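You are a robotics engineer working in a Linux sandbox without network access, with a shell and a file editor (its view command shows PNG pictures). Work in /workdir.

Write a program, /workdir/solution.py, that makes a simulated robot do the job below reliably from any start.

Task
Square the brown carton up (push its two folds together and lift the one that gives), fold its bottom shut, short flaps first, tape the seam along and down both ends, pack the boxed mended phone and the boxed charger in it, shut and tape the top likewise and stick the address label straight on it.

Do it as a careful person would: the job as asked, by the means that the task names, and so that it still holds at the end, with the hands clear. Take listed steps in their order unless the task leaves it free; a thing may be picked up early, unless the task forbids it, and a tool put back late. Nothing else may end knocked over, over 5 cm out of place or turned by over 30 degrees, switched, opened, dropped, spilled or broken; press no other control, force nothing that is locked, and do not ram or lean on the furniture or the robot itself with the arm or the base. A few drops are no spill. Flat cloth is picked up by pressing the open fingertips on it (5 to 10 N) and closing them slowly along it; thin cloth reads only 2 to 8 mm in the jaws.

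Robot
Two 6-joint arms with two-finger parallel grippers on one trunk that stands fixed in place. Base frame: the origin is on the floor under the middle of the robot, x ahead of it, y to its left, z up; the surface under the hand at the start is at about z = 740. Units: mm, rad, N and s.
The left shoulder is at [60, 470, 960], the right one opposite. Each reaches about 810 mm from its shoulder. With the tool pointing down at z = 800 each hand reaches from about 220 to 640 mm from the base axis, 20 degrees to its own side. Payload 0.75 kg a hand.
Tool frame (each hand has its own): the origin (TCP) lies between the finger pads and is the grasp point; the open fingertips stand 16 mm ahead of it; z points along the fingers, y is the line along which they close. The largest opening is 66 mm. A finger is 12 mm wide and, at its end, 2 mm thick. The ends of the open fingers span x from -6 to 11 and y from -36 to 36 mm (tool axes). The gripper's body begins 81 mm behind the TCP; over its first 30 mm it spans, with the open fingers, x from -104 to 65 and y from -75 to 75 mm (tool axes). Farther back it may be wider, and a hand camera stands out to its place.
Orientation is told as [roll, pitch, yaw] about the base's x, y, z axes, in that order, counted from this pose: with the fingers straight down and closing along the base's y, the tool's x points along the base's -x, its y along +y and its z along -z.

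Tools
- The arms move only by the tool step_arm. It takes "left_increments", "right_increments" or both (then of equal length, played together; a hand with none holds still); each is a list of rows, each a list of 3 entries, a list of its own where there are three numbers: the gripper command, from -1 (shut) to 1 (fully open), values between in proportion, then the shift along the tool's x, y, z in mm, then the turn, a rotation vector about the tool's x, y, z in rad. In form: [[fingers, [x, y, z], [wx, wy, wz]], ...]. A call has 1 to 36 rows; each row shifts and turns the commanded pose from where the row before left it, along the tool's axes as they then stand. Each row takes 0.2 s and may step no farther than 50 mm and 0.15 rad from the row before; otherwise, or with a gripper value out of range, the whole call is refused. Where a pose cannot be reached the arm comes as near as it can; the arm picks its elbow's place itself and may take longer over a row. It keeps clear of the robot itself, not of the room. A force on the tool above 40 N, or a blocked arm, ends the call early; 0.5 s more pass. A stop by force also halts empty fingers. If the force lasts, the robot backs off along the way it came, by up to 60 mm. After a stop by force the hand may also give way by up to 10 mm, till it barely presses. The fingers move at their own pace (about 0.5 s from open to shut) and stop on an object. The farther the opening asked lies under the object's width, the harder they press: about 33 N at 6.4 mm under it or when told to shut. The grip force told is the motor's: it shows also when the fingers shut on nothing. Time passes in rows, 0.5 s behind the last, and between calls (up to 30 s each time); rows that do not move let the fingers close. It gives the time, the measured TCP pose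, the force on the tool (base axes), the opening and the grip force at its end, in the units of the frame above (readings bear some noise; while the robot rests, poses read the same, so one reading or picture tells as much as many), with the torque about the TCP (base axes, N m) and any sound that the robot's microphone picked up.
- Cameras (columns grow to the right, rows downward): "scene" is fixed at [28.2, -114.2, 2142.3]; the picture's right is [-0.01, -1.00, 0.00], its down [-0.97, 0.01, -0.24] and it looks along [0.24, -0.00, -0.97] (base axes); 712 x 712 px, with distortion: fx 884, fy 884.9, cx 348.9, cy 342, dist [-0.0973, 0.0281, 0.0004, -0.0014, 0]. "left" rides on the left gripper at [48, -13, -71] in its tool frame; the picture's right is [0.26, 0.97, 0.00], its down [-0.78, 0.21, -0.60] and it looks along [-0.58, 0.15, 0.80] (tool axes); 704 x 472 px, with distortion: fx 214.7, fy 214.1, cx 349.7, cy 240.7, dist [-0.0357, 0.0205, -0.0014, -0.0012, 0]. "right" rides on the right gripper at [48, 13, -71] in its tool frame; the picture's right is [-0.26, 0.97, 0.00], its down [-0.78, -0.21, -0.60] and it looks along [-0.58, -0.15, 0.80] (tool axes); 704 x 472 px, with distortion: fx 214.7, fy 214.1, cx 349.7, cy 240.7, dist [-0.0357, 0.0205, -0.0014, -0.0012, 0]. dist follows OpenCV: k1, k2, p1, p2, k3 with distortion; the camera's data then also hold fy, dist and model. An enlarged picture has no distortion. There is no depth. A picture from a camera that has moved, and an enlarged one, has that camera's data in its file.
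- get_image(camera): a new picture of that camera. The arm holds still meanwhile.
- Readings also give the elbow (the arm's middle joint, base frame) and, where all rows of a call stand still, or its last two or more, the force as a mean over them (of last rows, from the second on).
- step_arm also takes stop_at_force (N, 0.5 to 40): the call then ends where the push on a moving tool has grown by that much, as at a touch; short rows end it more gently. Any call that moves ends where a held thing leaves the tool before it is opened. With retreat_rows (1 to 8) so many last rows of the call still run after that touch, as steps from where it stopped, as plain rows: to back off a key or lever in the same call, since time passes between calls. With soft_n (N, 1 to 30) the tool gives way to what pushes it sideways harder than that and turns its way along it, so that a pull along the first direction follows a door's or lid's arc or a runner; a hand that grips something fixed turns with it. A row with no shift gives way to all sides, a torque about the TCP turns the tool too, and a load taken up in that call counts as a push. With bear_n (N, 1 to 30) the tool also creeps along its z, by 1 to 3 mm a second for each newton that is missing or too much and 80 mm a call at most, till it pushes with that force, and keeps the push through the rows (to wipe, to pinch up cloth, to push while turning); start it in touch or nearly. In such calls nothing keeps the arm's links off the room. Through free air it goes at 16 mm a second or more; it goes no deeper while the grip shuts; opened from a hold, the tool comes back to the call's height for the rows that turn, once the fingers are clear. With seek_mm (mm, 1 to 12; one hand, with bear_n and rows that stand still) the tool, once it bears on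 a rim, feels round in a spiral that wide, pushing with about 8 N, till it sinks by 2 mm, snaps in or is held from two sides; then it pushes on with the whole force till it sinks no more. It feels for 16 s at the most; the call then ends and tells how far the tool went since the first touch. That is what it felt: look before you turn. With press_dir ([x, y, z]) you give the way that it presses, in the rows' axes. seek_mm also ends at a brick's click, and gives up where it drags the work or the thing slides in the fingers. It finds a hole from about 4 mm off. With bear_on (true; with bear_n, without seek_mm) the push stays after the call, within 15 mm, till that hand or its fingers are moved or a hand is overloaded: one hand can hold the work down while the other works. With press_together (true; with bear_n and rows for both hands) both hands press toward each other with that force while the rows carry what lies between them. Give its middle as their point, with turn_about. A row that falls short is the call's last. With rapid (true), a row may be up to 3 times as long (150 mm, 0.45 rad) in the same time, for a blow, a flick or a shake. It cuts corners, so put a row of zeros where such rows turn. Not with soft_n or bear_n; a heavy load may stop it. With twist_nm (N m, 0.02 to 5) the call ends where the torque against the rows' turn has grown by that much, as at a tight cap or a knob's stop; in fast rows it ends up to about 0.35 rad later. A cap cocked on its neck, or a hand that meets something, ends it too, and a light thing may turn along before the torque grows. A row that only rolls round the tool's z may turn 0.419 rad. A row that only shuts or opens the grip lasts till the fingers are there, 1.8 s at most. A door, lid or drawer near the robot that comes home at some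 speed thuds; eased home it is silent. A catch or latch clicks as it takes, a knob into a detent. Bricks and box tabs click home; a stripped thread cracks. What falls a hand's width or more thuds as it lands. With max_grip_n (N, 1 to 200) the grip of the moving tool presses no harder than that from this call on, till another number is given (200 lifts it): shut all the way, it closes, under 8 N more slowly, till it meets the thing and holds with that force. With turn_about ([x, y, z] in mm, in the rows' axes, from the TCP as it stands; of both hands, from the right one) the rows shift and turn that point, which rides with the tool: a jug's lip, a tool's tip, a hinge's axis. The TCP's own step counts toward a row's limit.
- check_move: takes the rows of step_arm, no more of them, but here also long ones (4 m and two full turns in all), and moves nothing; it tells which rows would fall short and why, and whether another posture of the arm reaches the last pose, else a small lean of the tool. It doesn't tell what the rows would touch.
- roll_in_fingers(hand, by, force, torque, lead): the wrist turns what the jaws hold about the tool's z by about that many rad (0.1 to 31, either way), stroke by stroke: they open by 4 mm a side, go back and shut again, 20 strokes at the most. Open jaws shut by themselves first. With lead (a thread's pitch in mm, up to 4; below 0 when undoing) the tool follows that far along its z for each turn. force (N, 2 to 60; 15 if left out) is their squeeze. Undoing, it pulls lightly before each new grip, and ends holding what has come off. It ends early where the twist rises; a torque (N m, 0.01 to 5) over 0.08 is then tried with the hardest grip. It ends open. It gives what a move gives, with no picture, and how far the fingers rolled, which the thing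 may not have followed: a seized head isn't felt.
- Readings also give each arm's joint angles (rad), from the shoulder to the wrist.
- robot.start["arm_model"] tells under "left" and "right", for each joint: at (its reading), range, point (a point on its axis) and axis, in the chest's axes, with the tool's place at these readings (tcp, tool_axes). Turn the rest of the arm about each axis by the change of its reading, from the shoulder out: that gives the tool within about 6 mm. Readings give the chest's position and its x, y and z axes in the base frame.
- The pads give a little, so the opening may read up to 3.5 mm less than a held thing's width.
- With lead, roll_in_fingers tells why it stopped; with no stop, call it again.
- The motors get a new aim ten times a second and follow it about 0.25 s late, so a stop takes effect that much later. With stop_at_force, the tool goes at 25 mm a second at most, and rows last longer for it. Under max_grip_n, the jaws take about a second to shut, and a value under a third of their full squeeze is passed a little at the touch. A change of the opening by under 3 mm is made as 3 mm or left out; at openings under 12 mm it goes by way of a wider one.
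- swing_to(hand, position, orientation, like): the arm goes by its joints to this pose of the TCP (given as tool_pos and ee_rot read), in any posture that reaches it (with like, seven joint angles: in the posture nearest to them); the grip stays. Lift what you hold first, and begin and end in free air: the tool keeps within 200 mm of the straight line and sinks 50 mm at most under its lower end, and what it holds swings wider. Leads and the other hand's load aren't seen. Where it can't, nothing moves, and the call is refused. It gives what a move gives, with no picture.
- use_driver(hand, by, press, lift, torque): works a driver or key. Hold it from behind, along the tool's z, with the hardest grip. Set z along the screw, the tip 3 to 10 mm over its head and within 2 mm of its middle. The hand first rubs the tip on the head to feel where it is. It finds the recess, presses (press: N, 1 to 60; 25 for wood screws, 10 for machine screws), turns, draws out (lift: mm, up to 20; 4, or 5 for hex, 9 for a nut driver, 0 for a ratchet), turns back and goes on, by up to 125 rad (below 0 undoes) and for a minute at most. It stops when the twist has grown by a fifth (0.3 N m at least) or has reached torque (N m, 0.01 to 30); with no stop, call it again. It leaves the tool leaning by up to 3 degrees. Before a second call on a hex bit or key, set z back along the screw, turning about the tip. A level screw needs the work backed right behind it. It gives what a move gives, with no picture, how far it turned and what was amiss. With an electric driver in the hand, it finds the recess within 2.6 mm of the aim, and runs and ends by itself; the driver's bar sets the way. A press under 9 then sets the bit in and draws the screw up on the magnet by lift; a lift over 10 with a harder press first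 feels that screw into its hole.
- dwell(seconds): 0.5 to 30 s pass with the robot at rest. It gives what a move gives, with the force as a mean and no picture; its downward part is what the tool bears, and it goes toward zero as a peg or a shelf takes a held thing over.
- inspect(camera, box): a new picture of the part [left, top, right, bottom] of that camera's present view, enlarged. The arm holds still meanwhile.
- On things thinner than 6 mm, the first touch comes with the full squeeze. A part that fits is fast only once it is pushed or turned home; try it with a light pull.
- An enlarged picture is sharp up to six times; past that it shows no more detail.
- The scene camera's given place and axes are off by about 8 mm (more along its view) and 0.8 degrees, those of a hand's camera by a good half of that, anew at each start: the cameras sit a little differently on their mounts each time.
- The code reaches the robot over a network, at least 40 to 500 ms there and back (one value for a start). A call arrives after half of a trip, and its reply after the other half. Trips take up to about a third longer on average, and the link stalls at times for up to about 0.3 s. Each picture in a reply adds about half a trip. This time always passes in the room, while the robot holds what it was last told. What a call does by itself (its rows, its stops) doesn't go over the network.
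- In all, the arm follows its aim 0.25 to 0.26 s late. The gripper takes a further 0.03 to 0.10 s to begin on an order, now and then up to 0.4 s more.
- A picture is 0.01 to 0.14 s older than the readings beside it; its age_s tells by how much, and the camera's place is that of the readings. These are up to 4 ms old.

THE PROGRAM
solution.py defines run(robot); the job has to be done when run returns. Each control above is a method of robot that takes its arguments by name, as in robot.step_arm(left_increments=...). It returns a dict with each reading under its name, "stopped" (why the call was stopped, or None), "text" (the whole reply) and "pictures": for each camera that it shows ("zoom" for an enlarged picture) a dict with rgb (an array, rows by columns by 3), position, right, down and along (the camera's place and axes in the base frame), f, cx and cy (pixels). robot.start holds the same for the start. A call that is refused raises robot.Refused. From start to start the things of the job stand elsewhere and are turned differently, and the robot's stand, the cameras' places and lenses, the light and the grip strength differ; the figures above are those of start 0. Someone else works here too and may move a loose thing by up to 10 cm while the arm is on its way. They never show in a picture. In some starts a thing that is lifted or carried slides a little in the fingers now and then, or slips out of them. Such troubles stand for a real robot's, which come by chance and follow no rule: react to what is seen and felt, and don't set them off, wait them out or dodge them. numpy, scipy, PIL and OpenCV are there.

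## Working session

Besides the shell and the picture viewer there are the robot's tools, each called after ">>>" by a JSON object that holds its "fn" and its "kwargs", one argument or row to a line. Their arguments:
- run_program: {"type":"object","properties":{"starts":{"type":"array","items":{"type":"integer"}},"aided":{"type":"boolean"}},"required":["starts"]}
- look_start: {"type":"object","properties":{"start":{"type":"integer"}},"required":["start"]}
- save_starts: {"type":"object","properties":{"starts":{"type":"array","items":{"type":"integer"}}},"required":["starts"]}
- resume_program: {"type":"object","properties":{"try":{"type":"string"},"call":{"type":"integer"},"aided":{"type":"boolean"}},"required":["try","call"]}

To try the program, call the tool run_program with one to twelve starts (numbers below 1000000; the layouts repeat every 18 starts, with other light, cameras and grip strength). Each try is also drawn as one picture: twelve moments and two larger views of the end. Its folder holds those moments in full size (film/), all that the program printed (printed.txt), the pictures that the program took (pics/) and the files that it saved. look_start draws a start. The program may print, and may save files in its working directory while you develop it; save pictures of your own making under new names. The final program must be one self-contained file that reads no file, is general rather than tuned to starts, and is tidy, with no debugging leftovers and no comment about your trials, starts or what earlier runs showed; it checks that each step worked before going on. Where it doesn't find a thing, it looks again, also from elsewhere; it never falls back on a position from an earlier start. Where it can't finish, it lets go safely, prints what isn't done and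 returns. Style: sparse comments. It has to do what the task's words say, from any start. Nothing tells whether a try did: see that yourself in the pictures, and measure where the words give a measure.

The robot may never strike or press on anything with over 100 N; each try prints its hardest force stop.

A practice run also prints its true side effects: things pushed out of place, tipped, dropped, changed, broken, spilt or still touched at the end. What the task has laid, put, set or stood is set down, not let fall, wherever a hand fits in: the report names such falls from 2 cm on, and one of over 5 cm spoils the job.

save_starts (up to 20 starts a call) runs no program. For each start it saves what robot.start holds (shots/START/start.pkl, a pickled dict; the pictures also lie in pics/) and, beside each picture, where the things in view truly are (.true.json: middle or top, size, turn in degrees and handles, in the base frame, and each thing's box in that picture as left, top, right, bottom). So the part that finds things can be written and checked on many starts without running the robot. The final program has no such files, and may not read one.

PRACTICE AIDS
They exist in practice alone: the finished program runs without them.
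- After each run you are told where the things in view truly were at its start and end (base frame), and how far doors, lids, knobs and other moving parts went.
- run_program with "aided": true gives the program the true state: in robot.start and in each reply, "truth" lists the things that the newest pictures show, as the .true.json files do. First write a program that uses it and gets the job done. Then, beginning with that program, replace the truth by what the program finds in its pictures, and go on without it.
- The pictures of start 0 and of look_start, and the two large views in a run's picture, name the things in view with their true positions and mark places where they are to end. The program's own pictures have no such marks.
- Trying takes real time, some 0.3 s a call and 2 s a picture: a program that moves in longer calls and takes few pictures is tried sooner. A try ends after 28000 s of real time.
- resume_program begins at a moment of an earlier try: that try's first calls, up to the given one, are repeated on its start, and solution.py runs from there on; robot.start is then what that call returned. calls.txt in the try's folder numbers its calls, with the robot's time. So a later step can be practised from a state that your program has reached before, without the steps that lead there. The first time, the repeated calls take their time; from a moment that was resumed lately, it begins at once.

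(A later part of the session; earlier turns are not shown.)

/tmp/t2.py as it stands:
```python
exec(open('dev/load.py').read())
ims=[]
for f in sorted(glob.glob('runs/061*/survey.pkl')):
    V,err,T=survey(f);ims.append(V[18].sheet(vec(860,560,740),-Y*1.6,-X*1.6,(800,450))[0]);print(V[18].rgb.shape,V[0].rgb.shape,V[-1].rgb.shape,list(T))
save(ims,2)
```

```bash
cd /workdir && cat src/g_job.py
```

```text
# --------------------------------------------------------------------- job

TRIES = 4


class Job:
    """The steps. Each one looks first and checks last, so that it can be tried again."""

    def __init__(self, robot):
        self.rig = Rig(robot)
        self.left, self.right = self.rig.arm.values()
        self.sight = Sight(self.rig)
        self.held_gun = self.held_item = self.held_label = self.grasp = self.sealed = None
        self.charger_end = 1

    def steps(self):
        return [('find the things', self.survey),
                ('make room', self.clear_away),
                ('square the carton up', self.square_up),
                ('stand it bottom up', self.stand_up),
                ('fold the short bottom flaps', lambda: self.fold_shorts(self.spots.stood)),
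                ('turn it for taping', lambda: self.swivel('right', 0, self.spots.bottom, 90)),
                ('fold the long bottom flaps', lambda: self.fold_longs(self.spots.bottom)),
                ('tape the bottom', lambda: self.tape(self.spots.bottom)),
                ('put the tape gun back', lambda: self.restore_gun(self.at_home)),
                ('turn it over', self.turn_over),
                ('spread the top flaps', self.spread),
                ('turn it for packing', lambda: self.swivel('left', 1, self.spots.pack.facing(90), 90)),
                ('pack the charger', lambda: self.pack('charger')),
                ('pack the phone', lambda: self.pack('phone')),
                ('fold the short top flaps', lambda: self.fold_shorts(self.spots.pack)),
                ('turn it for taping', lambda: self.swivel('left', 1, self.spots.top, -90)),
                ('fold the long top flaps', lambda: self.fold_longs(self.spots.top)),
                ('tape the top', lambda: self.tape(self.spots.top)),
                ('stick the label on', self.label),
                ('put the tape gun back', lambda: self.restore_gun(self.at_home))]

    def attempt(self, step):
        for tries_left in range(TRIES)[::-1]:
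            try:
                return step()
            except Failed as reason:
                print('Trying again:' if tries_left else 'Giving up:', reason)
                self.withdraw()
                if not tries_left:
                    raise

    def withdraw(self):
        """Backs off, puts down what is held and parks the arms."""
        for side, arm in self.rig.arm.items():
            if np.allclose(arm.q_aim, PARK[side]):
                continue
            with suppress(Failed):
                if arm.load is not None and arm.gap < 10 and not self.held_label:
                    self.released(side)
                if arm.load is None and arm.gap > 2 and arm.aim.grip == -1:
                    self.rig.fingers(side, min(1.0, (arm.gap + 25) / 33 - 1))
                self.rig.go(side, moved(arm.aim, -arm.aim.R[:, 2] * 30 * (arm.load is None) + Z * 10), moved(arm.aim, Z * 80), step=12)
        for _ in range(2):
            with suppress(Failed):
                if self.held_gun:
                    self.rig.park('left')
                    self.return_gun()
                if self.held_item:
                    self.set_down(self.places[self.held_item[0]])
                return self.rig.park()

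    def released(self, side):
        self.rig.arm[side].empty()
        if side == 'right':
            self.held_gun = None
        else:
            self.held_item = self.held_label = None

    def note(self, carton):
        self.carton, self.rig.hull = carton, carton.hull()
        return carton

    def look(self, **expected):
        """The carton as it is seen with both arms out of the way."""
        self.note(self.carton._replace(**expected))
        self.rig.park()
        return self.note(self.sight.carton(self.carton))

    def survey(self):
        layout = self.sight.survey()
        self.planner = Planner(self.rig, layout)
        self.spots, self.places = self.planner.arrange()
        self.rig.boxes = self.planner.boxes
        self.rig.boxes.update(layout.items)
        self.gun, self.gun_home, self.feeder = layout.gun, layout.gun, layout.label
        self.note(layout.flat)

    # ------------------------------------------------------------ the items

    def find(self, name):
        self.rig.park()
        self.rig.boxes[name] = self.sight.item(name, self.rig.boxes[name])
        return self.rig.boxes[name]

    def pick(self, name, item, around, hover=70, lift=30):
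        rig = self.rig
        rig.boxes[name] = item
        self.grasp = self.planner.grasp(name, item, around, ALL_GRASPS)[0]
        at, held = item_grasp(item, *self.grasp)
        rig.enter('left', [moved(at, Z * hover), at])
        self.sight.confirm(name, 'left')
        rig.go('left', at, step=12)
        if abs(rig.fingers('left', -1.0, 25) - 2 * item.half[1]) > 6:
            raise Failed(f'the {name} was not gripped')
        self.held_item, self.left.load = (name, held), box_balls(held, item.half)
        rig.go('left', moved(self.left.aim, Z * lift), step=10)
        self.check_grip()

    def check_grip(self):
        if self.left.gap < 20:
            name = self.held_item[0]
            self.released('left')
            raise Failed(f'the {name} slipped out')

    def measure_item(self):
        self.check_grip()
        name, held = self.held_item
        half = self.rig.boxes[name].half
        held = self.sight.held_item(held, half)
        self.held_item, self.left.load = (name, held), box_balls(held, half)
        return held

    def set_down(self, place):
        rig, (name, held) = self.rig, self.held_item
        way_round = self.planner.grasp(name, place, [rig.hull], [(k, self.grasp[1], 0) for k in (0, 180)])[0][0]
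        half = rig.boxes[name].half
        centre, axes, _ = rig.boxes[name] = Box(vec(*place.centre[:2], TABLE + half[2]), place.R @ turn(Z, way_round), half)
        rig.enter('left', [item_pose(centre + Z * height, axes, held) for height in (45, 0)])
        held = self.measure_item()
        rig.go('left', item_pose(centre + Z * 15, axes, held), item_pose(centre, axes, held), step=8)
        rig.fingers('left', 1.0)
        self.released('left')
        rig.go('left', moved(self.left.aim, Z * 70))

    def clear_away(self):
        """Sets aside the items that lie where the work is done."""
        for name in ('phone', 'charger'):
            item, place = self.find(name), self.places[name]
            if norm(item.centre - place.centre) < 15:
                continue
            if any(gaps_to([self.rig.boxes[other]], outline(place, 10))[0] < 15 for other in ITEMS if other != name):
                place = self.places[name] = self.planner.parking(name, item, self.spots.pack)
            if place is not item:
                self.pick(name, item, [self.rig.hull])
                self.set_down(place)
                if norm(self.find(name).centre - place.centre) > 15:
                    raise Failed(f'the {name} is not where it was put')

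    def lower_in(self, carton, middle, along, fall, tilt):
        """Lowers the held item between the flaps, and takes it to its place above the floor."""
        rig, aside = self.rig, 1
        height = FLOOR + rig.boxes[self.held_item[0]].half[2] - carton.level

        def pose(along, up, tilt=0):
            return item_pose(carton.at(along, aside, height + up), turn(carton.v, -tilt) @ turn(Z, carton.az + 90), self.held_item[1])

        rig.enter('left', [pose(middle, 190), pose(along, fall, tilt)])
        self.measure_item()
        rig.go('left', pose(middle, 185), step=12)
        for _ in range(3):
            rig.go('left', pose(middle, 120), step=12)
            self.measure_item()
            rig.go('left', pose(middle, 112), pose(middle, 76), step=10)
            slope = (self.left.R @ self.measure_item().R)[2, 0]
            if abs(slope) < 0.1:
                break
            aside -= 4 * np.sign(slope)  # the higher end has caught on the rim
        else:
            rig.go('left', pose(middle, 185), step=12)
            raise Failed('the item catches on the rim')
        rig.go('left', pose(middle, fall + 12), pose(along, fall, tilt), step=10)
        way_out = pose(along, fall + 25, tilt), pose(middle, 150), pose(middle, 185)
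        rig.fingers('left', 0.85)
        self.released('left')
        rig.go('left', *way_out, step=12)

    def misfit(self, name, item, carton):
        """Whether the item is not in the carton, or lies where the phone has to go."""
        if item is None or name == 'phone':
            return item is None
        self.charger_end = np.sign((item.centre - carton.at(0)) @ carton.u)
        return (self.charger_end * (outline(item)[:, :3] - carton.at(0)) @ carton.u).min() < 3

    def pack(self, name):
        rig, carton = self.rig, self.settle(self.spots.pack, 35)
        item = self.sight.inside(name, carton)
        if self.misfit(name, item, carton):
            if item:
                self.pick(name, item, standing_shape(carton).boxes, 170, 170)
            else:
                self.pick(name, self.find(name), [rig.hull])
            if self.grasp[1] > 12:
                self.set_down(self.places[name])
                raise Failed(f'the {name} had to be fetched nearer first')
            middle = -18 * self.charger_end
            self.lower_in(carton, *((middle, middle, 2, 0) if name == 'phone' else (-18, 38, 12, 6)))
            carton = self.look()
            if self.misfit(name, self.sight.inside(name, carton), carton):
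                raise Failed(f'the {name} is not in its place in the carton')
        rig.boxes.pop(name, None)

    # ----------------------------------------------------------- the carton

    def slide(self, flat, goal):
        rig, grasp = self.rig, self.planner.drag_grasp(flat, goal)[0]
        way = [drag_poses(flat.towards(goal, t), grasp, 0, 7) for t in np.linspace(0, 1, 4)]
        hover = 40 + 2 * flat.hull().half[2]
        rig.enter_both([drag_poses(flat, grasp, hover)] + way)
        self.sight.confirm('carton')
        self.note(goal)
        rig.both(drag_poses(flat, grasp, 8), way[0], step=15)
        rig.both(*way, step=10)
        rig.both(drag_poses(goal, grasp), drag_poses(goal, grasp, hover), step=15)

    def settle(self, spot, tolerance):
        """The carton as it is seen, after it has been brought to its spot if it was off it."""
        for _ in range(3):
            carton = self.note(self.look().facing(spot.az))
            if carton.off(spot) < tolerance or isinstance(carton, Lying) and carton.angle > 50:
                return carton
            if isinstance(carton, Lying):
                self.slide(carton, spot)
            else:
                self.carry(next(shifting_way(carton, spot)), carton.towards(spot, 1))
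            tolerance += 6
        raise Failed('the carton could not be brought to its place')

    def feel_heights(self, poses):
        """Rests both hands on known levels, and puts the arms' heights right by them."""
        rig = self.rig
        for _ in range(3):
            rig.both([moved(pose, Z * 25) for pose in poses], [moved(pose, Z * 8) for pose in poses])
            rig.both([Pose(pose.p - Z * 5, pose.R, pose.grip, -Z * 3) for pose in poses], step=3)
            errors = [(pose.p - arm.p + (pose.R - arm.R) @ vec(0, -33 * (pose.grip > 0), TIP))[2]
                      for pose, arm in zip(poses, rig.arm.values())]
            rig.both([moved(pose, Z * 20) for pose in poses])
            for arm, error in zip(rig.arm.values(), errors):
                arm.shift += Z * error  # in place: the hand's camera shares it
            if max(errors) < 3:
                return
        raise Failed('the table is not where it was expected')

    def raise_walls(self, flat):
        rig, mount = self.rig, self.planner.fold_mount(flat)[0]
        rest = [k for k in RAISING if k[0] > flat.angle + 2]

        def poses(*k):
            return fold_poses(flat, *k, mount)

        left, right = apart = poses(flat.angle, -20, 28, 12)
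        rig.enter_both([(moved(left, Z * 70), moved(right, Z * 60)), apart] + [poses(*k) for k in rest[::3]])
        self.sight.confirm('carton')
        if flat.angle < 4:
            self.feel_heights((left, moved(right, Z * 2.4 - flat.u * 185)))
        rig.both((moved(left, Z * 20), moved(right, Z * 20)))
        rig.both(apart, poses(flat.angle, -4, 28, 12), step=6)
        squeeze = np.interp(flat.angle, *np.transpose(RAISING)[:2])
        rig.both(poses(flat.angle, squeeze, 28, 12), step=4)
        rig.both(*[poses(*k) for k in rest], step=8)
        rig.go('right', *[top_pose(flat, 88, *k, 1.0) for k in ((13, -6), (9, 0), (8, 5), (8, 12))], step=4, twist=0.04)
        for _ in range(3):
            error = 9 - self.right.lag()[2]
            if abs(error) < 2.5:
                break
            self.right.shift += Z * error
            rig.go('right', self.right.aim)
        rig.go('left', moved(self.left.aim, Z * 10 - flat.u * 10), moved(self.left.aim, Z * 100 - flat.u * 60),
               moved(self.left.aim, Z * 170 - flat.u * 140))
        rig.go('right', top_pose(flat, 100, 10, 12, 1.0), step=6)
        rig.go('right', *[top_pose(flat, 100, 10, 12, grip) for grip in np.linspace(0.8, -0.6, 8)], step=2)
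        rig.go('right', top_pose(flat, 100, 10, 0), top_pose(flat, 100, 10), twist=0.05)

    def lean_walls(self, flat, start, end):
        """Bends the walls past square and holds them there, since the folds spring back."""
        rig = self.rig
        rig.go('right', *[top_pose(flat, angle, 8) for angle in np.linspace(start, end, 10)], step=8)
        rig.dwell(25)
        rig.go('right', *[top_pose(flat, angle, 3) for angle in np.linspace(end, 100, 6)], step=8)
        rig.go('right', top_pose(flat, 92, 0), top_pose(flat, 88, -15), step=5)
        rig.go('right', moved(self.right.aim, Z * 60))

    def square_up(self):
        flat = self.settle(self.spots.flat, 12)
        if flat.angle < 84:
            self.raise_walls(flat)
            self.lean_walls(flat, 100, 131)
        if not 84 <= self.look(angle=90).angle < 102:
            raise Failed('the carton is not square')

    def carry(self, way, outcome):
        rig = self.rig
        rig.enter_both(way)
        self.sight.confirm('carton')
        self.note(outcome)
        rig.both(*way[1:3], step=20)
        rig.both(way[3], step=5)
        rig.both(*way[4:-3], step=15, twist=0.08)
        rig.both(*way[-3:-1], step=5)
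        rig.both(way[-1], step=12)

    def stand_up(self):
        tube = self.look()
        if isinstance(tube, Lying):
            self.carry(next(standing_way(tube, self.spots.stood)), self.spots.stood)
        if not isinstance(self.look(), Standing):
            raise Failed('the carton does not stand')

    def start_flaps(self, carton, poses, angles):
        """Bends in each flap that is still open, while the other hand keeps the carton from sliding."""
        def pair(k, angle, off, back):
            return [poses(carton, angle, 46, off)[i] if i == k else poses(carton, 0, -12, back)[i] for i in (0, 1)]

        for k, start in enumerate(angles):
            if start < 20:
                self.rig.both(pair(k, start, 30, 40), pair(k, start, 14, 10), step=20)
                self.rig.both(*[pair(k, angle, 0, 0) for angle in np.linspace(start, 55, 6)], step=6)
                self.rig.both(pair(k, 20, 15, 15), pair(k, 0, 40, 45), step=15)

    def fold_shorts(self, spot):
        rig, carton = self.rig, self.settle(spot, 35)
        rig.enter_both([short_poses(carton, 0, 60, 35), short_poses(carton, 90), short_poses(carton, 170)])
        self.sight.confirm('carton')
        self.start_flaps(carton, short_poses, carton.shorts)
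        rig.both(short_poses(carton, 0, 40, 15))
        rig.both(*[short_poses(carton, angle) for angle in np.linspace(0, 175, 17)], step=12)
        rig.dwell(25)
        rig.both(*[short_poses(carton, angle) for angle in np.linspace(175, 70, 8)], short_poses(carton, 30, 120, 20), step=20)
        if min(self.look(shorts=(93, 93)).shorts) < 78:
            raise Failed('a short flap has sprung back')

    def swivel(self, side, flap, goal, by):
        rig = self.rig
        carton = self.note(self.look().facing(goal.az - by / 2))
        if carton.off(goal) > 15:
            mount = self.planner.swivel_mount(side, carton, goal, flap)[0]

            def pose(t, height, grip=-1.0, along=0):
                return swivel_pose(carton, goal, flap, mount, t, height, grip, along)[0]

            way = [pose(t, 1) for t in np.linspace(0, 1, 8)]
            rig.enter(side, [pose(0, 60, 0.0)] + way)
            self.sight.confirm('carton')
            rig.go(side, pose(0, 0, 0.0))
            if rig.fingers(side, -1.0, 20 if 'phone' in rig.boxes else 200) < 1:
                raise Failed('the flap was not gripped')
            self.note(carton.towards(goal, 1))
            rig.go(side, *way, step=12, twist=0.08)
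            if side == 'right':  # the drag skews the untaped walls: go through their play and halfway back
                rig.go(side, pose(1, 1, along=16), step=4)
                rig.go(side, pose(1, 1, along=9), step=2)
            rig.fingers(side, 0.0)
            rig.go(side, moved(rig.arm[side].aim, -rig.arm[side].aim.R[:, 2] * 60))
            if self.look().off(goal) > 20:
                raise Failed('the carton did not follow the hand')

    def fold_longs(self, spot):
        rig, carton = self.rig, self.settle(spot, 35)
        rig.enter_both([long_poses(carton, min(carton.longs), 55, 45), long_poses(carton, 0, -12), long_poses(carton, 90)])
        self.sight.confirm('carton')
        self.start_flaps(carton, long_poses, carton.longs[::-1])
        rig.both(long_poses(carton, 10, 46, 15))
        rig.both(*[long_poses(carton, angle) for angle in np.linspace(10, 100, 10)], step=8)
        rig.dwell(20)
        rig.both(*[long_poses(carton, angle) for angle in (80, 60, 40)], long_poses(carton, 30, 90, 40), step=15)
        if min(self.look(longs=(53, 53)).longs) < 36:
            raise Failed('a long flap did not fold')

    def turn_over(self):
        if self.look().level == RIM_ON_FLAPS:
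            carton = self.settle(self.spots.taped, 25)
            self.carry(next(flipping_way(carton, self.spots.flipped)), self.spots.flipped)
        if self.look().level != RIM_UPRIGHT:
            raise Failed('the carton is not upright')

    def spread(self):
        rig, carton = self.rig, self.settle(self.spots.flipped, 35)
        way = [splay_poses(carton, *k) for k in SPLAYING]
        rig.enter_both(way)
        self.sight.confirm('carton')
        rig.both(*way[1:3], step=12)
        rig.both(*way[3:7], step=8)
        rig.both(*way[7:], step=12)
        if max(self.look(longs=SPLAYED).longs) > -8:
            raise Failed('a long flap did not stay open')

    # ------------------------------------------------------------- the tape

    def find_gun(self):
        self.rig.park()
        self.gun = self.sight.gun(self.gun)
        self.rig.boxes.update(gun_boxes(self.gun))
        return self.gun

    def at_home(self, gun, _):
        return norm(gun.p + gun.R @ ROLL - self.gun_home.p - self.gun_home.R @ ROLL) < 35 and norm(rotvec(gun.R.T @ self.gun_home.R)) < 0.25

    def restore_gun(self, good):
        """Brings the gun towards its place, however it has come to lie, until it lies well enough."""
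        rig, planner = self.rig, self.planner
        for _ in range(5):
            gun = self.find_gun()
            if good(gun, rig.hull):
                return
            if abs(gun.R[2, 2]) < 0.5:
                self.nudge_gun(planner.tipping(gun, rig.hull), 0)
                continue
            way, cost = planner.homing(gun, rig.hull)
            if cost < 5 + planner.homing(self.gun_home, rig.hull)[1]:
                self.hang_gun(way)
            else:
                self.nudge_gun(planner.dragging(gun, rig.hull), 10)
        raise Failed('the tape gun could not be brought to its place')

    def nudge_gun(self, way, force):
        self.rig.enter('right', way)
        self.sight.confirm('gun', 'right')
        self.rig.go('right', way[1], *[pose._replace(push=-Z * force) for pose in way[2:-1]], *way[-2:], step=10)

    def hang_gun(self, way):
        rig = self.rig
        rig.enter('right', [moved(way[0], Z * 80)._replace(grip=0.7)] + way)
        self.sight.confirm('gun', 'right')
        rig.go('right', way[0], step=15)
        if abs(rig.fingers('right', -1.0, 18) - 22) > 5:
            raise Failed('the tape gun was not gripped')
        rig.go('right', *way[1:], step=12)
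        rig.fingers('right', 0.7)
        self.gun = self.gun_home
        rig.go('right', moved(self.right.aim, Z * 80))

    def take_gun(self):
        rig, way = self.rig, lift_way(self.gun)
        rig.enter('right', [moved(way[0], Z * 80)._replace(grip=1.0)] + way)
        self.sight.confirm('gun', 'right')
        rig.go('right', moved(way[0], Z * 25), way[0], step=15)
        if abs(rig.fingers('right', -1.0) - 22) > 5:
            raise Failed('the tape gun was not gripped')
        self.held_gun, self.right.load = SQUARE_HOLD, gun_balls()
        rig.go('right', *way[1:7], step=12)
        rig.go('right', *way[7:], step=15)
        self.right.weight = GUN_WEIGHT
        self.measure_gun()

    def measure_gun(self):
        if self.right.gap < 10:
            self.released('right')
            raise Failed('the tape gun slipped out')
        held = self.held_gun = self.sight.held_gun(self.held_gun)
        self.right.point, self.right.load = held.p + held.R @ ROLLER, gun_balls(held)

    def return_gun(self):
        rig = self.rig
        rig.boxes.update(gun_boxes(self.gun_home))
        rig.enter('right', lift_way(self.gun_home, self.held_gun)[::-1])
        self.measure_gun()
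        way = lift_way(self.gun_home, self.held_gun)[::-1]
        rig.go('right', *way[:4], step=15)
        self.right.weight = 2.5
        rig.go('right', *way[4:], step=12)
        self.measure_gun()
        rig.go('right', lift_way(self.gun_home, self.held_gun)[0], step=5, twist=0.05)
        rig.fingers('right', 1.0)
        self.released('right')
        self.gun = self.gun_home
        rig.go('right', moved(self.right.aim, Z * 90))

    def roll(self, *keys, push=ZERO, **options):
        self.rig.go('right', *[self.roller_pose(key, push) for key in keys], **options)

    def roller_pose(self, key, push):
        """Where the forearm would reach its stop, the gun is turned a little off the seam."""
        for yaw in range(9):
            pose = roller_pose(self.carton, self.held_gun, *key, push=push, yaw=yaw)
            if joint_margin(self.right.inverse(pose, self.right.q_aim)) > 0.04:
                break
        return pose

    def tape_wall(self, end, keys):
        """Rolls along an end wall. The gun gives in the fingers, so the hand wrings it until it presses hard enough."""
        press = -self.carton.u * end * 5
        self.roll((end * 134, *keys[0]), step=10)
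        self.measure_gun()
        self.roll((end * 134, *keys[0]), (end * 126, *keys[0]), step=5)
        self.rig.hears('rip')
        for wring in -end * np.arange(0, 28, 3):
            self.roll((end * 124, *keys[0], wring), push=press)
            if -end * self.right.torque @ self.carton.v > 0.92:
                break
        self.roll(*[(end * 124, *key, wring) for key in keys[1:]], push=press, step=4)
        if not self.rig.hears('rip'):
            raise Failed('no tape was laid on the end wall')
        return wring

    def tape_seam(self):
        rig, carton, up = self.rig, self.carton, 15.0
        self.roll((128, -7, 0), (128, 26, 0), (106, 26, 0), step=6, twist=0.07)
        self.measure_gun()
        for along in (106, 106, 82, 58, 34, 34, 10, -14, -38, -62, -86, -106):
            self.roll((along, up, np.interp(along, (-108, -10, 30, 106), (22, 12, 3, 0))), push=-Z * 7.5, step=6)
            up = np.clip(up + 0.8 * self.right.lag()[2], 0, 24)
            if along == 34 and self.left.aim.push[2] > -19:
                rig.go('left', hold_pose(carton, 25), hold_pose(carton, 20, aside=True), hold_pose(carton, 0, 20, True), step=10)
        self.roll((-108, up + 3, 22), (-122, up + 3, 45), (-133, 3, 62), step=5, twist=0.07)

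    def cut_tape(self, wring):
        self.rig.hears('snap')
        for tilt in (50, 46, 42, 38, 34, 30):
            self.roll((-124 - 0.4 * max(0, 40 - tilt), -49, tilt, wring), push=self.carton.u * 4)
            if self.rig.hears('snap'):
                break
        self.roll((-128, -49, tilt, wring / 2), (-142, -40, 40, wring / 2), (-150, 40, 40), step=10)

    def tape(self, spot):
        if self.sealed != spot:
            self.restore_gun(self.planner.liftable)
            self.lay_tape(self.settle(spot, 22))
            self.sealed = spot
            self.return_gun()
            self.rig.go('left', hold_pose(self.carton, 40, aside=True), step=10)
        if not self.sight.taped(self.look()):
            self.sealed = None
            raise Failed('the tape does not cover the seam')

    def lay_tape(self, carton):
        rig = self.rig
        rig.enter('left', [hold_pose(carton, 58), hold_pose(carton), hold_pose(carton, aside=True)])
        self.sight.confirm('carton')
        rig.go('left', hold_pose(carton, 40), hold_pose(carton, 0, 17), step=8)
        self.note(carton._replace(longs=SHUT))
        self.take_gun()
        rig.enter('right', [roller_pose(carton, self.held_gun, *k) for k in [(148, -25, 0)] + TAPING])
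        self.measure_gun()
        self.tape_wall(1, [(-51, 0), (-7, 0)])
        self.tape_seam()
        self.cut_tape(self.tape_wall(-1, [(-16, 63), (-30, 61), (-48, 56)]))

    # ------------------------------------------------------------ the label

    def take_label(self, skew):
        rig = self.rig
        label = self.feeder = self.sight.label(self.feeder)
        rig.boxes['feeder'] = feeder_box(label)
        if not self.label_waits():
            raise Failed('there is no label on the feeder')

        def pose(*k):
            return label_pose(label.p, label.R[:, 0], skew, *k)

        rig.enter('left', [pose(-30, 50, 30, 0.0), pose(-15, 0, 15), pose(15, 0, 15), pose(-20, 70, 15)])
        self.sight.confirm('label', 'left')
        rig.go('left', pose(-25, 10, 18), pose(-15, 0, 15), step=15)
        rig.go('left', pose(15, -0.5, 15), step=8)
        rig.fingers('left', -1.0, 20)
        self.held_label, self.left.load = True, vec((0, 0, TIP + 35, 80))
        rig.go('left', pose(12, 10, 15), pose(0, 30, 15), step=4)
        rig.go('left', pose(-20, 70, 15), step=8)
        rig.go('left', pose(-20, 130, 15))

    def label_waits(self):
        return self.sight.label_at(self.feeder.p, azimuth(self.feeder.R[:, 0])) is not None

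    def stick_label(self, carton):
        rig, skew = self.rig, self.planner.label_skew(carton)[0]
        if not self.held_label:
            self.take_label(skew)
        slid = ZERO

        def pose(depth, height, grip=None):
            return label_pose(carton.at(-slid[0], LABEL_ASIDE - slid[1], CARD), heading(carton.az - slid[2]), skew, depth, height, 24, grip)

        def dab(along):
            rig.go('right', dab_pose(carton, along, LABEL_ASIDE, 20), dab_pose(carton, along, LABEL_ASIDE, 4))
            rig.go('right', dab_pose(carton, along, LABEL_ASIDE, 0, 8), step=3)

        rig.enter('left', [pose(15, 115), pose(15, 5)])
        self.sight.confirm('carton')
        seen = self.sight.held_label(skew)
        if seen is not None:
            slid = seen - np.clip(seen, (-4, -4, -4), (6, 4, 2))
        elif self.label_waits():
            self.released('left')
            raise Failed('the label was not gripped')
        rig.go('left', pose(15, 80))
        rig.go('left', pose(15, 45), pose(15, 5), step=6)
        rig.enter('right', [dab_pose(carton, along, LABEL_ASIDE, 50) for along in (40, -40)])
        dab(40)
        rig.go('left', pose(15, 8, -0.6))
        self.released('left')
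        rig.dwell(1)
        rig.go('left', pose(-20, 16), step=5)
        rig.go('left', pose(-60, 70))
        for along in (0, -40):
            rig.go('right', moved(self.right.aim, Z * 20))
            dab(along)
        rig.go('right', moved(self.right.aim, Z * 60))

    def label(self):
        self.stick_label(self.settle(self.spots.top, 150 if self.held_label else 35))
        carton = self.look().facing(0)
        az = self.sight.label_at(carton.at(0, LABEL_ASIDE, CARD), carton.az)
        if az is None or abs(az - carton.az) > 6:
            raise Failed('the label is not on straight')


def run(robot):
    job = Job(robot)
    steps = job.steps()
    for k, (_, step) in enumerate(steps):
        try:
            job.attempt(step)
        except Failed:
            print('Not done:', '; '.join(what for what, _ in steps[k:]))
            return
    print('The carton is packed, taped and labelled.')
```

```bash
cd /workdir && cat dev/t2.py; echo ------; cat dev/off2.py; echo ------; cat dev/harness.py; echo -----; cat b.sh; ls runs | tail -50; df -h . | tail -1
```

```text
exec(open('off2.py').read())
j=jobat('089_start17',13)
r=[r for r in records('089_start17',['item'],[13])][0]
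print(r['args'],r['truth']['boxed mended phone'])
s=sight(r);s.rig.boxes=j.rig.boxes;s.rig.hull=j.rig.hull;s.table=j.sight.table
print(s.item(*r['args']))
for m,p,f in SC: print(fm(m.make(*f.x).half),np.round(f.x,1),round(f.score,2),f.count,round(p[0].view.f[0]))
m,p,f=SC[-1];pic=p[0];t=r['truth']['boxed mended phone'];tb=Box(vec(*t['centre'])+(2,-2,0),turn(Z,t['yaw']),ITEMS['phone']/2)
c=pic.view.project(tb.centre).astype(int)
ims=[draw(pic,Shape([b]),3)[3*c[1]-330:3*c[1]+330,max(0,3*c[0]-330):3*c[0]+330] for b in (r['result'],tb)]
cv2.imwrite('/workdir/pics/m.png',np.hstack(ims)[...,::-1])
------
exec(open('rec.py').read())
def crop(v,centre,half,n=712):
    reach=min(half*v.f[0]/norm(centre-v.c),v.size.min()/2-1);m=np.clip(v.project(centre),reach,v.size-reach);d=unit(np.r_[(m-v.middle)/v.f,1])
    w=View.__new__(View);w.__dict__.update(v.__dict__);k=n/2/reach;w.f=v.f*k;w.middle=(v.middle-m)*k+n/2;w.size=vec(n,n)
    w.rgb=cv2.warpAffine(v.rgb,np.array([[k,0,n/2-m[0]*k],[0,k,n/2-m[1]*k]]),(n,n),flags=cv2.INTER_CUBIC);return w
class FakeEyes:
    def __init__(s,views): s.views=views;s.n=0
    def calibrate(s): pass
    def picture(s,camera):
        c=[v for v in s.views if v.camera==camera]
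        return min(c,key=lambda v:v.f[0]) if camera=='scene' else c[-1]
    def zoom(s,centre,half,whole=None):
        s.n+=1;c=[v for v in s.views if v.camera=='scene' and v.inside(v.project(centre+vec((1,1,0),(1,-1,0),(-1,1,0),(-1,-1,0))*half*.55)).all()]
        v=max(c,key=lambda v:v.f[0]) if c else s.picture('scene');return crop(v,centre,half)
class FakeRig:
    def __init__(s,arm): s.arm,s.boxes,s.hull=arm,{'platform':PLATFORM},TABLE_TOP
    def park(s,*a): pass
    def enter(s,*a): print('  [elsewhere]',end='');raise Failed()
def sight(r):
    s=Sight.__new__(Sight);s.rig=FakeRig(r['arm']);s.eyes=FakeEyes(r['views']);s.table={};s.found={};s.doubted={};s.last=None;return s
SC=[]
_f=fitted
def fitted(m,p,x=None,**o):
    f=_f(m,p,x,**o);SC.append((m,p,f));return f
------


# ---- practice harness
GUN_MIDDLE=vec(153.5,17,0)
import pickle,base64,time,traceback
LOG=open('log.txt','w') if not globals().get('OFFLINE') else open('/tmp/log.txt','w')
T={};NOW={};SHOTS=[];N=[0]
def log(*a): print(N[0],*a,file=LOG,flush=True)
def fm(v): return '['+' '.join(f'{x:.0f}' for x in np.ravel(v))+']'
def fc(c):
    if isinstance(c,Lying): return f'L({c.x:.0f},{c.y:.0f},{c.az:.0f}) th{c.angle:.1f}'
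    if isinstance(c,Standing): return f'S({c.x:.0f},{c.y:.0f},{c.az:.0f}) z{c.level:.0f} s{fm(c.shorts)} l{fm(c.longs)} k{c.skew:.1f}'
    return str(c)
def absorb(r):
    if r.get('truth'):
        NOW.clear()
        for t in r['truth']: NOW[t['name'].replace('brown carton ','')]=t
        T.update(NOW)
_call=Rig.call
def call(self,name,**k):
    try: r=_call(self,name,**k)
    except Failed as e: N[0]+=REFUSED_COUNTS;log(name,'REFUSED',e);raise
    N[0]+=1;absorb(r)
    if name in('step_arm','dwell'):
        sides=[s for s in SIDES if s+'_increments' in k or name=='dwell'];self.pending=(name,sides,len(k.get(sides[0]+'_increments',[])),r.get('heard'),r['stopped'],r.get('clock'))
        if r['stopped'] or name=='dwell' or 'max_grip_n' in k: flush(self)
    elif r.get('stopped') or r.get('heard'): log(name,r.get('stopped'),r.get('heard'))
    return r
REFUSED_COUNTS=1
def flush(rig):
    p=rig.__dict__.pop('pending',None)
    if p: log(p[0][:4],p[2],f't{p[5]:.0f}',' '.join(f'{s[0]}{fm(a.p)} e{fm(a.lag())} F{fm(a.force)} Ty{a.torque[1]:.2f} g{a.gap:.1f}' for s in p[1] for a in [rig.arm[s]]),p[3] or '',p[4] or '')
_play=Rig.play
def play(self,paths,**o):
    for side in paths:
        if self.arm[side].command is None: self.swing(side,self.arm[side].q)
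    size=4 if any(self.arm[s].weight>3 for s in paths) else 36
    self.rows(*next(iter(paths.items())))
    for i in range(0,min(map(len,paths.values())),size): _play(self,{s:p[i:i+size] for s,p in paths.items()},**o);flush(self)
Rig.call,Rig.play=call,play
_view=Eyes.view
def view(self,picture,camera):
    v=_view(self,picture,camera);v.n=N[0];SHOTS.append(v);return v
Eyes.view=view
def true_carton(guess):
    t=T['brown carton'];P=lambda k:vec(*NOW[k]['pivot'])
    th=next((a+b*NOW[k]['now'] for k,a,b in(('left wall',0,1),('right wall',0,1),('back wall',180,-1)) if k in NOW),None)
    if th is None: th=T['left wall']['now']
    if t['tilt']<20 and t['centre'][2]<760: return Lying(*t['centre'][:2],t['yaw'],th)
    if abs(t['tilt']-90)>12: raise Failed(f'carton tumbled {t}')
    c=vec(*t['centre']);e='bottom' if c[2]>830 else 'top';w=heading(t['yaw']);n=across(w);n=n*np.sign(n@(vec(*T['inside']['top'])-c))
    cs,sn=cos_sin(th);m=c+n*76.8*sn+w*75*cs;az=guess.az+wrap(t['yaw']-guess.az,180);u,v=heading(az),heading(az+90)
    longs,shorts=list(getattr(guess,'longs',(0,0))),list(getattr(guess,'shorts',(0,0)))
    for k,d,axis,out in(('front',-n,v,longs),('back',n,v,longs),('left',-w,u,shorts),('right',w,u,shorts)):
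        if f'{k} {e} flap' in NOW: out[int(d@axis>0)]=NOW[f'{k} {e} flap']['now']
    return Standing(*m[:2],az,RIM_ON_FLAPS if e=='bottom' else RIM_UPRIGHT,tuple(shorts),tuple(longs),(90-th)*np.sign((w@u)*(n@v)))
NAMES={'charger':'boxed charger','phone':'boxed mended phone'}
def true_item(name):
    t=T[NAMES[name]];half=ITEMS[name]/2
    if t['tilt']>45: half=half[[0,2,1]]
    return Box(vec(*t['centre']),turn(Z,t['yaw']),half)
def true_gun():
    t=T['red tape gun'];Q=turn(Z,t['yaw']);return Frame(vec(*t['centre'])-Q@GUN_MIDDLE,Q)
def true_label():
    t=T['address label'];return Frame(vec(*t['centre']),turn(Z,wrap(t['yaw']+90,180)))
class Free: pass
class TrueSight: pass
def true_held_gun(a):
    t=T['red tape gun'];c,h=(a.R.T@(vec(*p)-a.p) for p in(t['centre'],t['handles'][0]));d=DOWN@(c-h)
    G=DOWN@turn(Y,-np.degrees(np.arctan2(d[2],d[0])))@turn(Z,np.degrees(np.arctan2(d[1],np.hypot(d[0],d[2])))-10.3)
    return Frame(c-G@GUN_MIDDLE,G)
def par(h,h0): R=h.R@h0.R.T;return np.r_[h.p+h.R@GRASP-h0.p-h0.R@GRASP,np.degrees(rotvec(R))]
SCORE=[0]
_refine=refine
def refine(*a,**k):
    f=_refine(*a,**k);SCORE.append(f.score);return f
def versus(s,k,a,r):
    if r is None: return 'None'
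    if k=='carton':
        try: t=true_carton(r)
        except Exception as e: return fc(r)+f' truth? {e}'
        return f"{fc(r)} sc{s.found['carton'][1]:.2f} err{fm([r.x-t.x,r.y-t.y,wrap(r.az-t.az,180)])}"+('' if type(t) is type(r) and t.level==r.level else ' WRONG STATE')+(f' true th{t.angle}' if isinstance(t,Lying) else f' true k{t.skew:.1f}')
    if k=='item': t=true_item(a[0]);return f"{a[0]} {fm(r.centre)} sc{s.found[a[0]][1]:.2f} err{fm([*(r.centre-t.centre),wrap(azimuth(r.R[:,0])-azimuth(t.R[:,0]),180)])}"
    if k=='gun': t=T['red tape gun'];return f"{fm(r.p+r.R@GUN_MIDDLE)} {azimuth(r.R[:,0]):.0f} n{r.R[2,2]:.0f} t{r.R[2,1]:.0f} sc{s.found[k][1]:.2f} true{fm(t['centre'])} {t['yaw']:.0f} tilt{t['tilt']}"
    if k in('gun','label'): t=true_gun() if k=='gun' else true_label();return f"{fm(r.p)} {azimuth(r.R[:,0]):.0f} sc{s.found[k][1]:.2f} err{fm([*(r.p-t.p),wrap(azimuth(r.R[:,0])-azimuth(t.R[:,0]))])}"
    if k=='held_gun':
        arm=s.rig.arm['right'];t=true_held_gun(arm);return f"{fm(par(r,SQUARE_HOLD))} sc{max(SCORE[2::2]):.2f} true{fm(par(t,SQUARE_HOLD))} roller err{fm(arm.R@(r.p+r.R@ROLLER-t.p-t.R@ROLLER))}"
    if k=='inside': t=true_item(a[0]);return f"{a[0]} {fm(r.centre)} {fm(r.half)} sc{s.found[a[0]][1]:.2f} err{fm([*(r.centre-t.centre),wrap(azimuth(r.R[:,0])-azimuth(t.R[:,0]),180)])} along {(r.centre-a[1].at(0))@a[1].u:.0f}"
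    if k=='held_item': return f"{fm(r.p-a[0].p)} {fm(np.degrees(rotvec(r.R@a[0].R.T)))} sc{max(SCORE[2::2]):.2f}"
    if k=='survey': return ' '.join([fc(r.flat),*[versus(s,'item',[n],b) for n,b in r.items.items()],versus(s,'gun',0,r.gun),versus(s,'label',0,r.label),f'front {r.front}'])
    return str(np.round(r,1)) if k in('held_label','label_at') else str(r)
def plain(x):
    if hasattr(x,'_fields'): return (type(x).__name__,[plain(k) for k in x],'nt')
    if isinstance(x,dict): return {k:plain(v) for k,v in x.items()}
    if isinstance(x,(tuple,list)): return type(x)(plain(k) for k in x)
    if type(x).__name__ in('Job','Rig','Arm','Planner','Eyes','View','Free','Sight','TrueSight','Recorded'): return (type(x).__name__,id(x),'ref')
    return x
def freeze(root,skip=('robot','rgb','swept','cache','found','near')):
    objs={}
    def walk(x):
        if isinstance(x,dict): [walk(v) for v in x.values()]
        elif isinstance(x,(tuple,list)): [walk(v) for v in x]
        elif isinstance(plain(x),tuple) and id(x) not in objs:
            d={k:v for k,v in x.__dict__.items() if k not in skip};objs[id(x)]=plain(d);walk(d)
    walk(root);return plain(root),objs
def thaw(frozen):
    root,objs=frozen;made={}
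    def up(x):
        if isinstance(x,tuple) and len(x)==3 and isinstance(x[2],str) and x[2]=='nt': return globals()[x[0]](*[up(k) for k in x[1]])
        if isinstance(x,tuple) and len(x)==3 and isinstance(x[2],str) and x[2]=='ref':
            if x[1] not in made: c=globals()[x[0]];made[x[1]]=o=c.__new__(c);o.__dict__.update(up(objs[x[1]]))
            return made[x[1]]
        if isinstance(x,dict): return {k:up(v) for k,v in x.items()}
        if isinstance(x,(tuple,list)): return type(x)(up(k) for k in x)
        return x
    return up(root)
RECORD=[]
class Recorded:
    def __init__(s,inner): s.inner=inner
    def __getattr__(s,k):
        if k=='inner' or k.startswith('__'): raise AttributeError(k)
        f=getattr(s.inner,k)
        if not callable(f): return f
        def g(*a):
            SHOTS.clear();del SCORE[1:];r=None;t0=time.process_time()
            try: r=f(*a);return r
            finally:
                try: text=versus(s.inner,k,a,r) if k!='confirm' else a[0]+fm(vec(*SCORE[1:])*100)
                except Exception as e: text=f'{fc(r)} ({e!r})'
                log('SEE',k,text,f'{time.process_time()-t0:.1f}s')
                RECORD.append(freeze(dict(kind=k,args=a,result=r,views=list(SHOTS),arm=s.inner.rig.arm,truth=dict(NOW),step=STEP[0])))
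        return g
STEP=[0]
def run(robot):
    first=0;absorb(robot.start)
    if RESUME:
        import zlib
        first,N[0],known,st=pickle.loads(zlib.decompress(base64.b64decode(RESUME)));job=thaw(st);T.update(known);job.rig.robot=robot;job.rig.boxes=job.planner.boxes;job.planner.swept=[]
        job.sight=job.sight.inner
        job.sight.found={};job.gun_home=job.planner.layout.gun;job.__dict__.setdefault('charger_end',1)
    else: job=Job(robot)
    job.sight=Recorded(job.sight);steps=job.steps();t0=time.process_time();line=[]
    try:
        for k in range(first,min(len(steps),UNTIL)):
            STEP[0]=k
            if k: pickle.dump((k,N[0],T,freeze(job)),open(f'mark_{k}.pkl','wb'))
            log('==== STEP',k,steps[k][0])
            def step():
                try: steps[k][1]()
                except Failed as e: log('FAILED',e,'<'.join(f'{f.name}:{f.lineno}' for f in traceback.extract_tb(e.__traceback__)[::-1]));print(f'  @{N[0]} step {k}',end=' ');raise
            job.attempt(step);log('DONE',fc(job.carton))
            if k in SHOW: print(k,fc(job.carton))
            if k==18 and 'address label' in T:
                c=true_carton(job.carton.facing(0));t=T['address label'];d=vec(*t['centre'])-c.at(0);print('label',fm([d@c.u,d@c.v,d[2]]),'skew',round(wrap(t['yaw']+90-c.az,180),1),t['tilt'])
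        else:
            if UNTIL<len(steps): pickle.dump((UNTIL,N[0],T,freeze(job)),open(f'mark_{UNTIL}.pkl','wb'))
    except Failed: print('NOT DONE from',k,steps[k][0])
    finally: pickle.dump(RECORD,open('record.pkl','wb'));print('calls',N[0],'cpu',round(time.process_time()-t0))
-----
#!/bin/bash
# ./b.sh [-r RUN STEP] [python assignments]   builds the practice program
cd /workdir; R="RESUME=None"
if [ "$1" = -r ]; then
  f=$(find runs/$2* -name "mark_$3.pkl" | head -1)
  R=$(python3 -c "
import base64,pickle,sys,zlib
b=open('$f','rb').read();print('RESUME=%r'%base64.b64encode(zlib.compress(b)));print('$f call',pickle.loads(b)[1],file=sys.stderr)")
  shift 3
fi
(cat src/*.py dev/harness.py; echo "$R"; echo "UNTIL=99;SHOW=()"; for a in "$@"; do echo "$a"; done) > solution.py; python3 -m py_compile solution.py; date
065_start3
065_start4
065_start5
065_start6
065_start8
066_start5
067_start8
068_start8
069_start8
070_start5
071_start5
072_start5
073_start5
074_start5
075_start0
075_start3
075_start9
076_start0
077_start0
077_start11
077_start12
077_start9
078_start0
079_start0
080_start0
081_start1
081_start13
081_start14
081_start15
081_start16
081_start7
082_start14
083_start9
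084_start12
084_start14
084_start15
084_start16
084_start2
084_start4
085_start4
086_start4
087_start0
087_start10
087_start17
087_start3
087_start5
087_start6
087_start8
088_start10
089_start17
/dev/vda        252G  5.6G   76G   7% /
```

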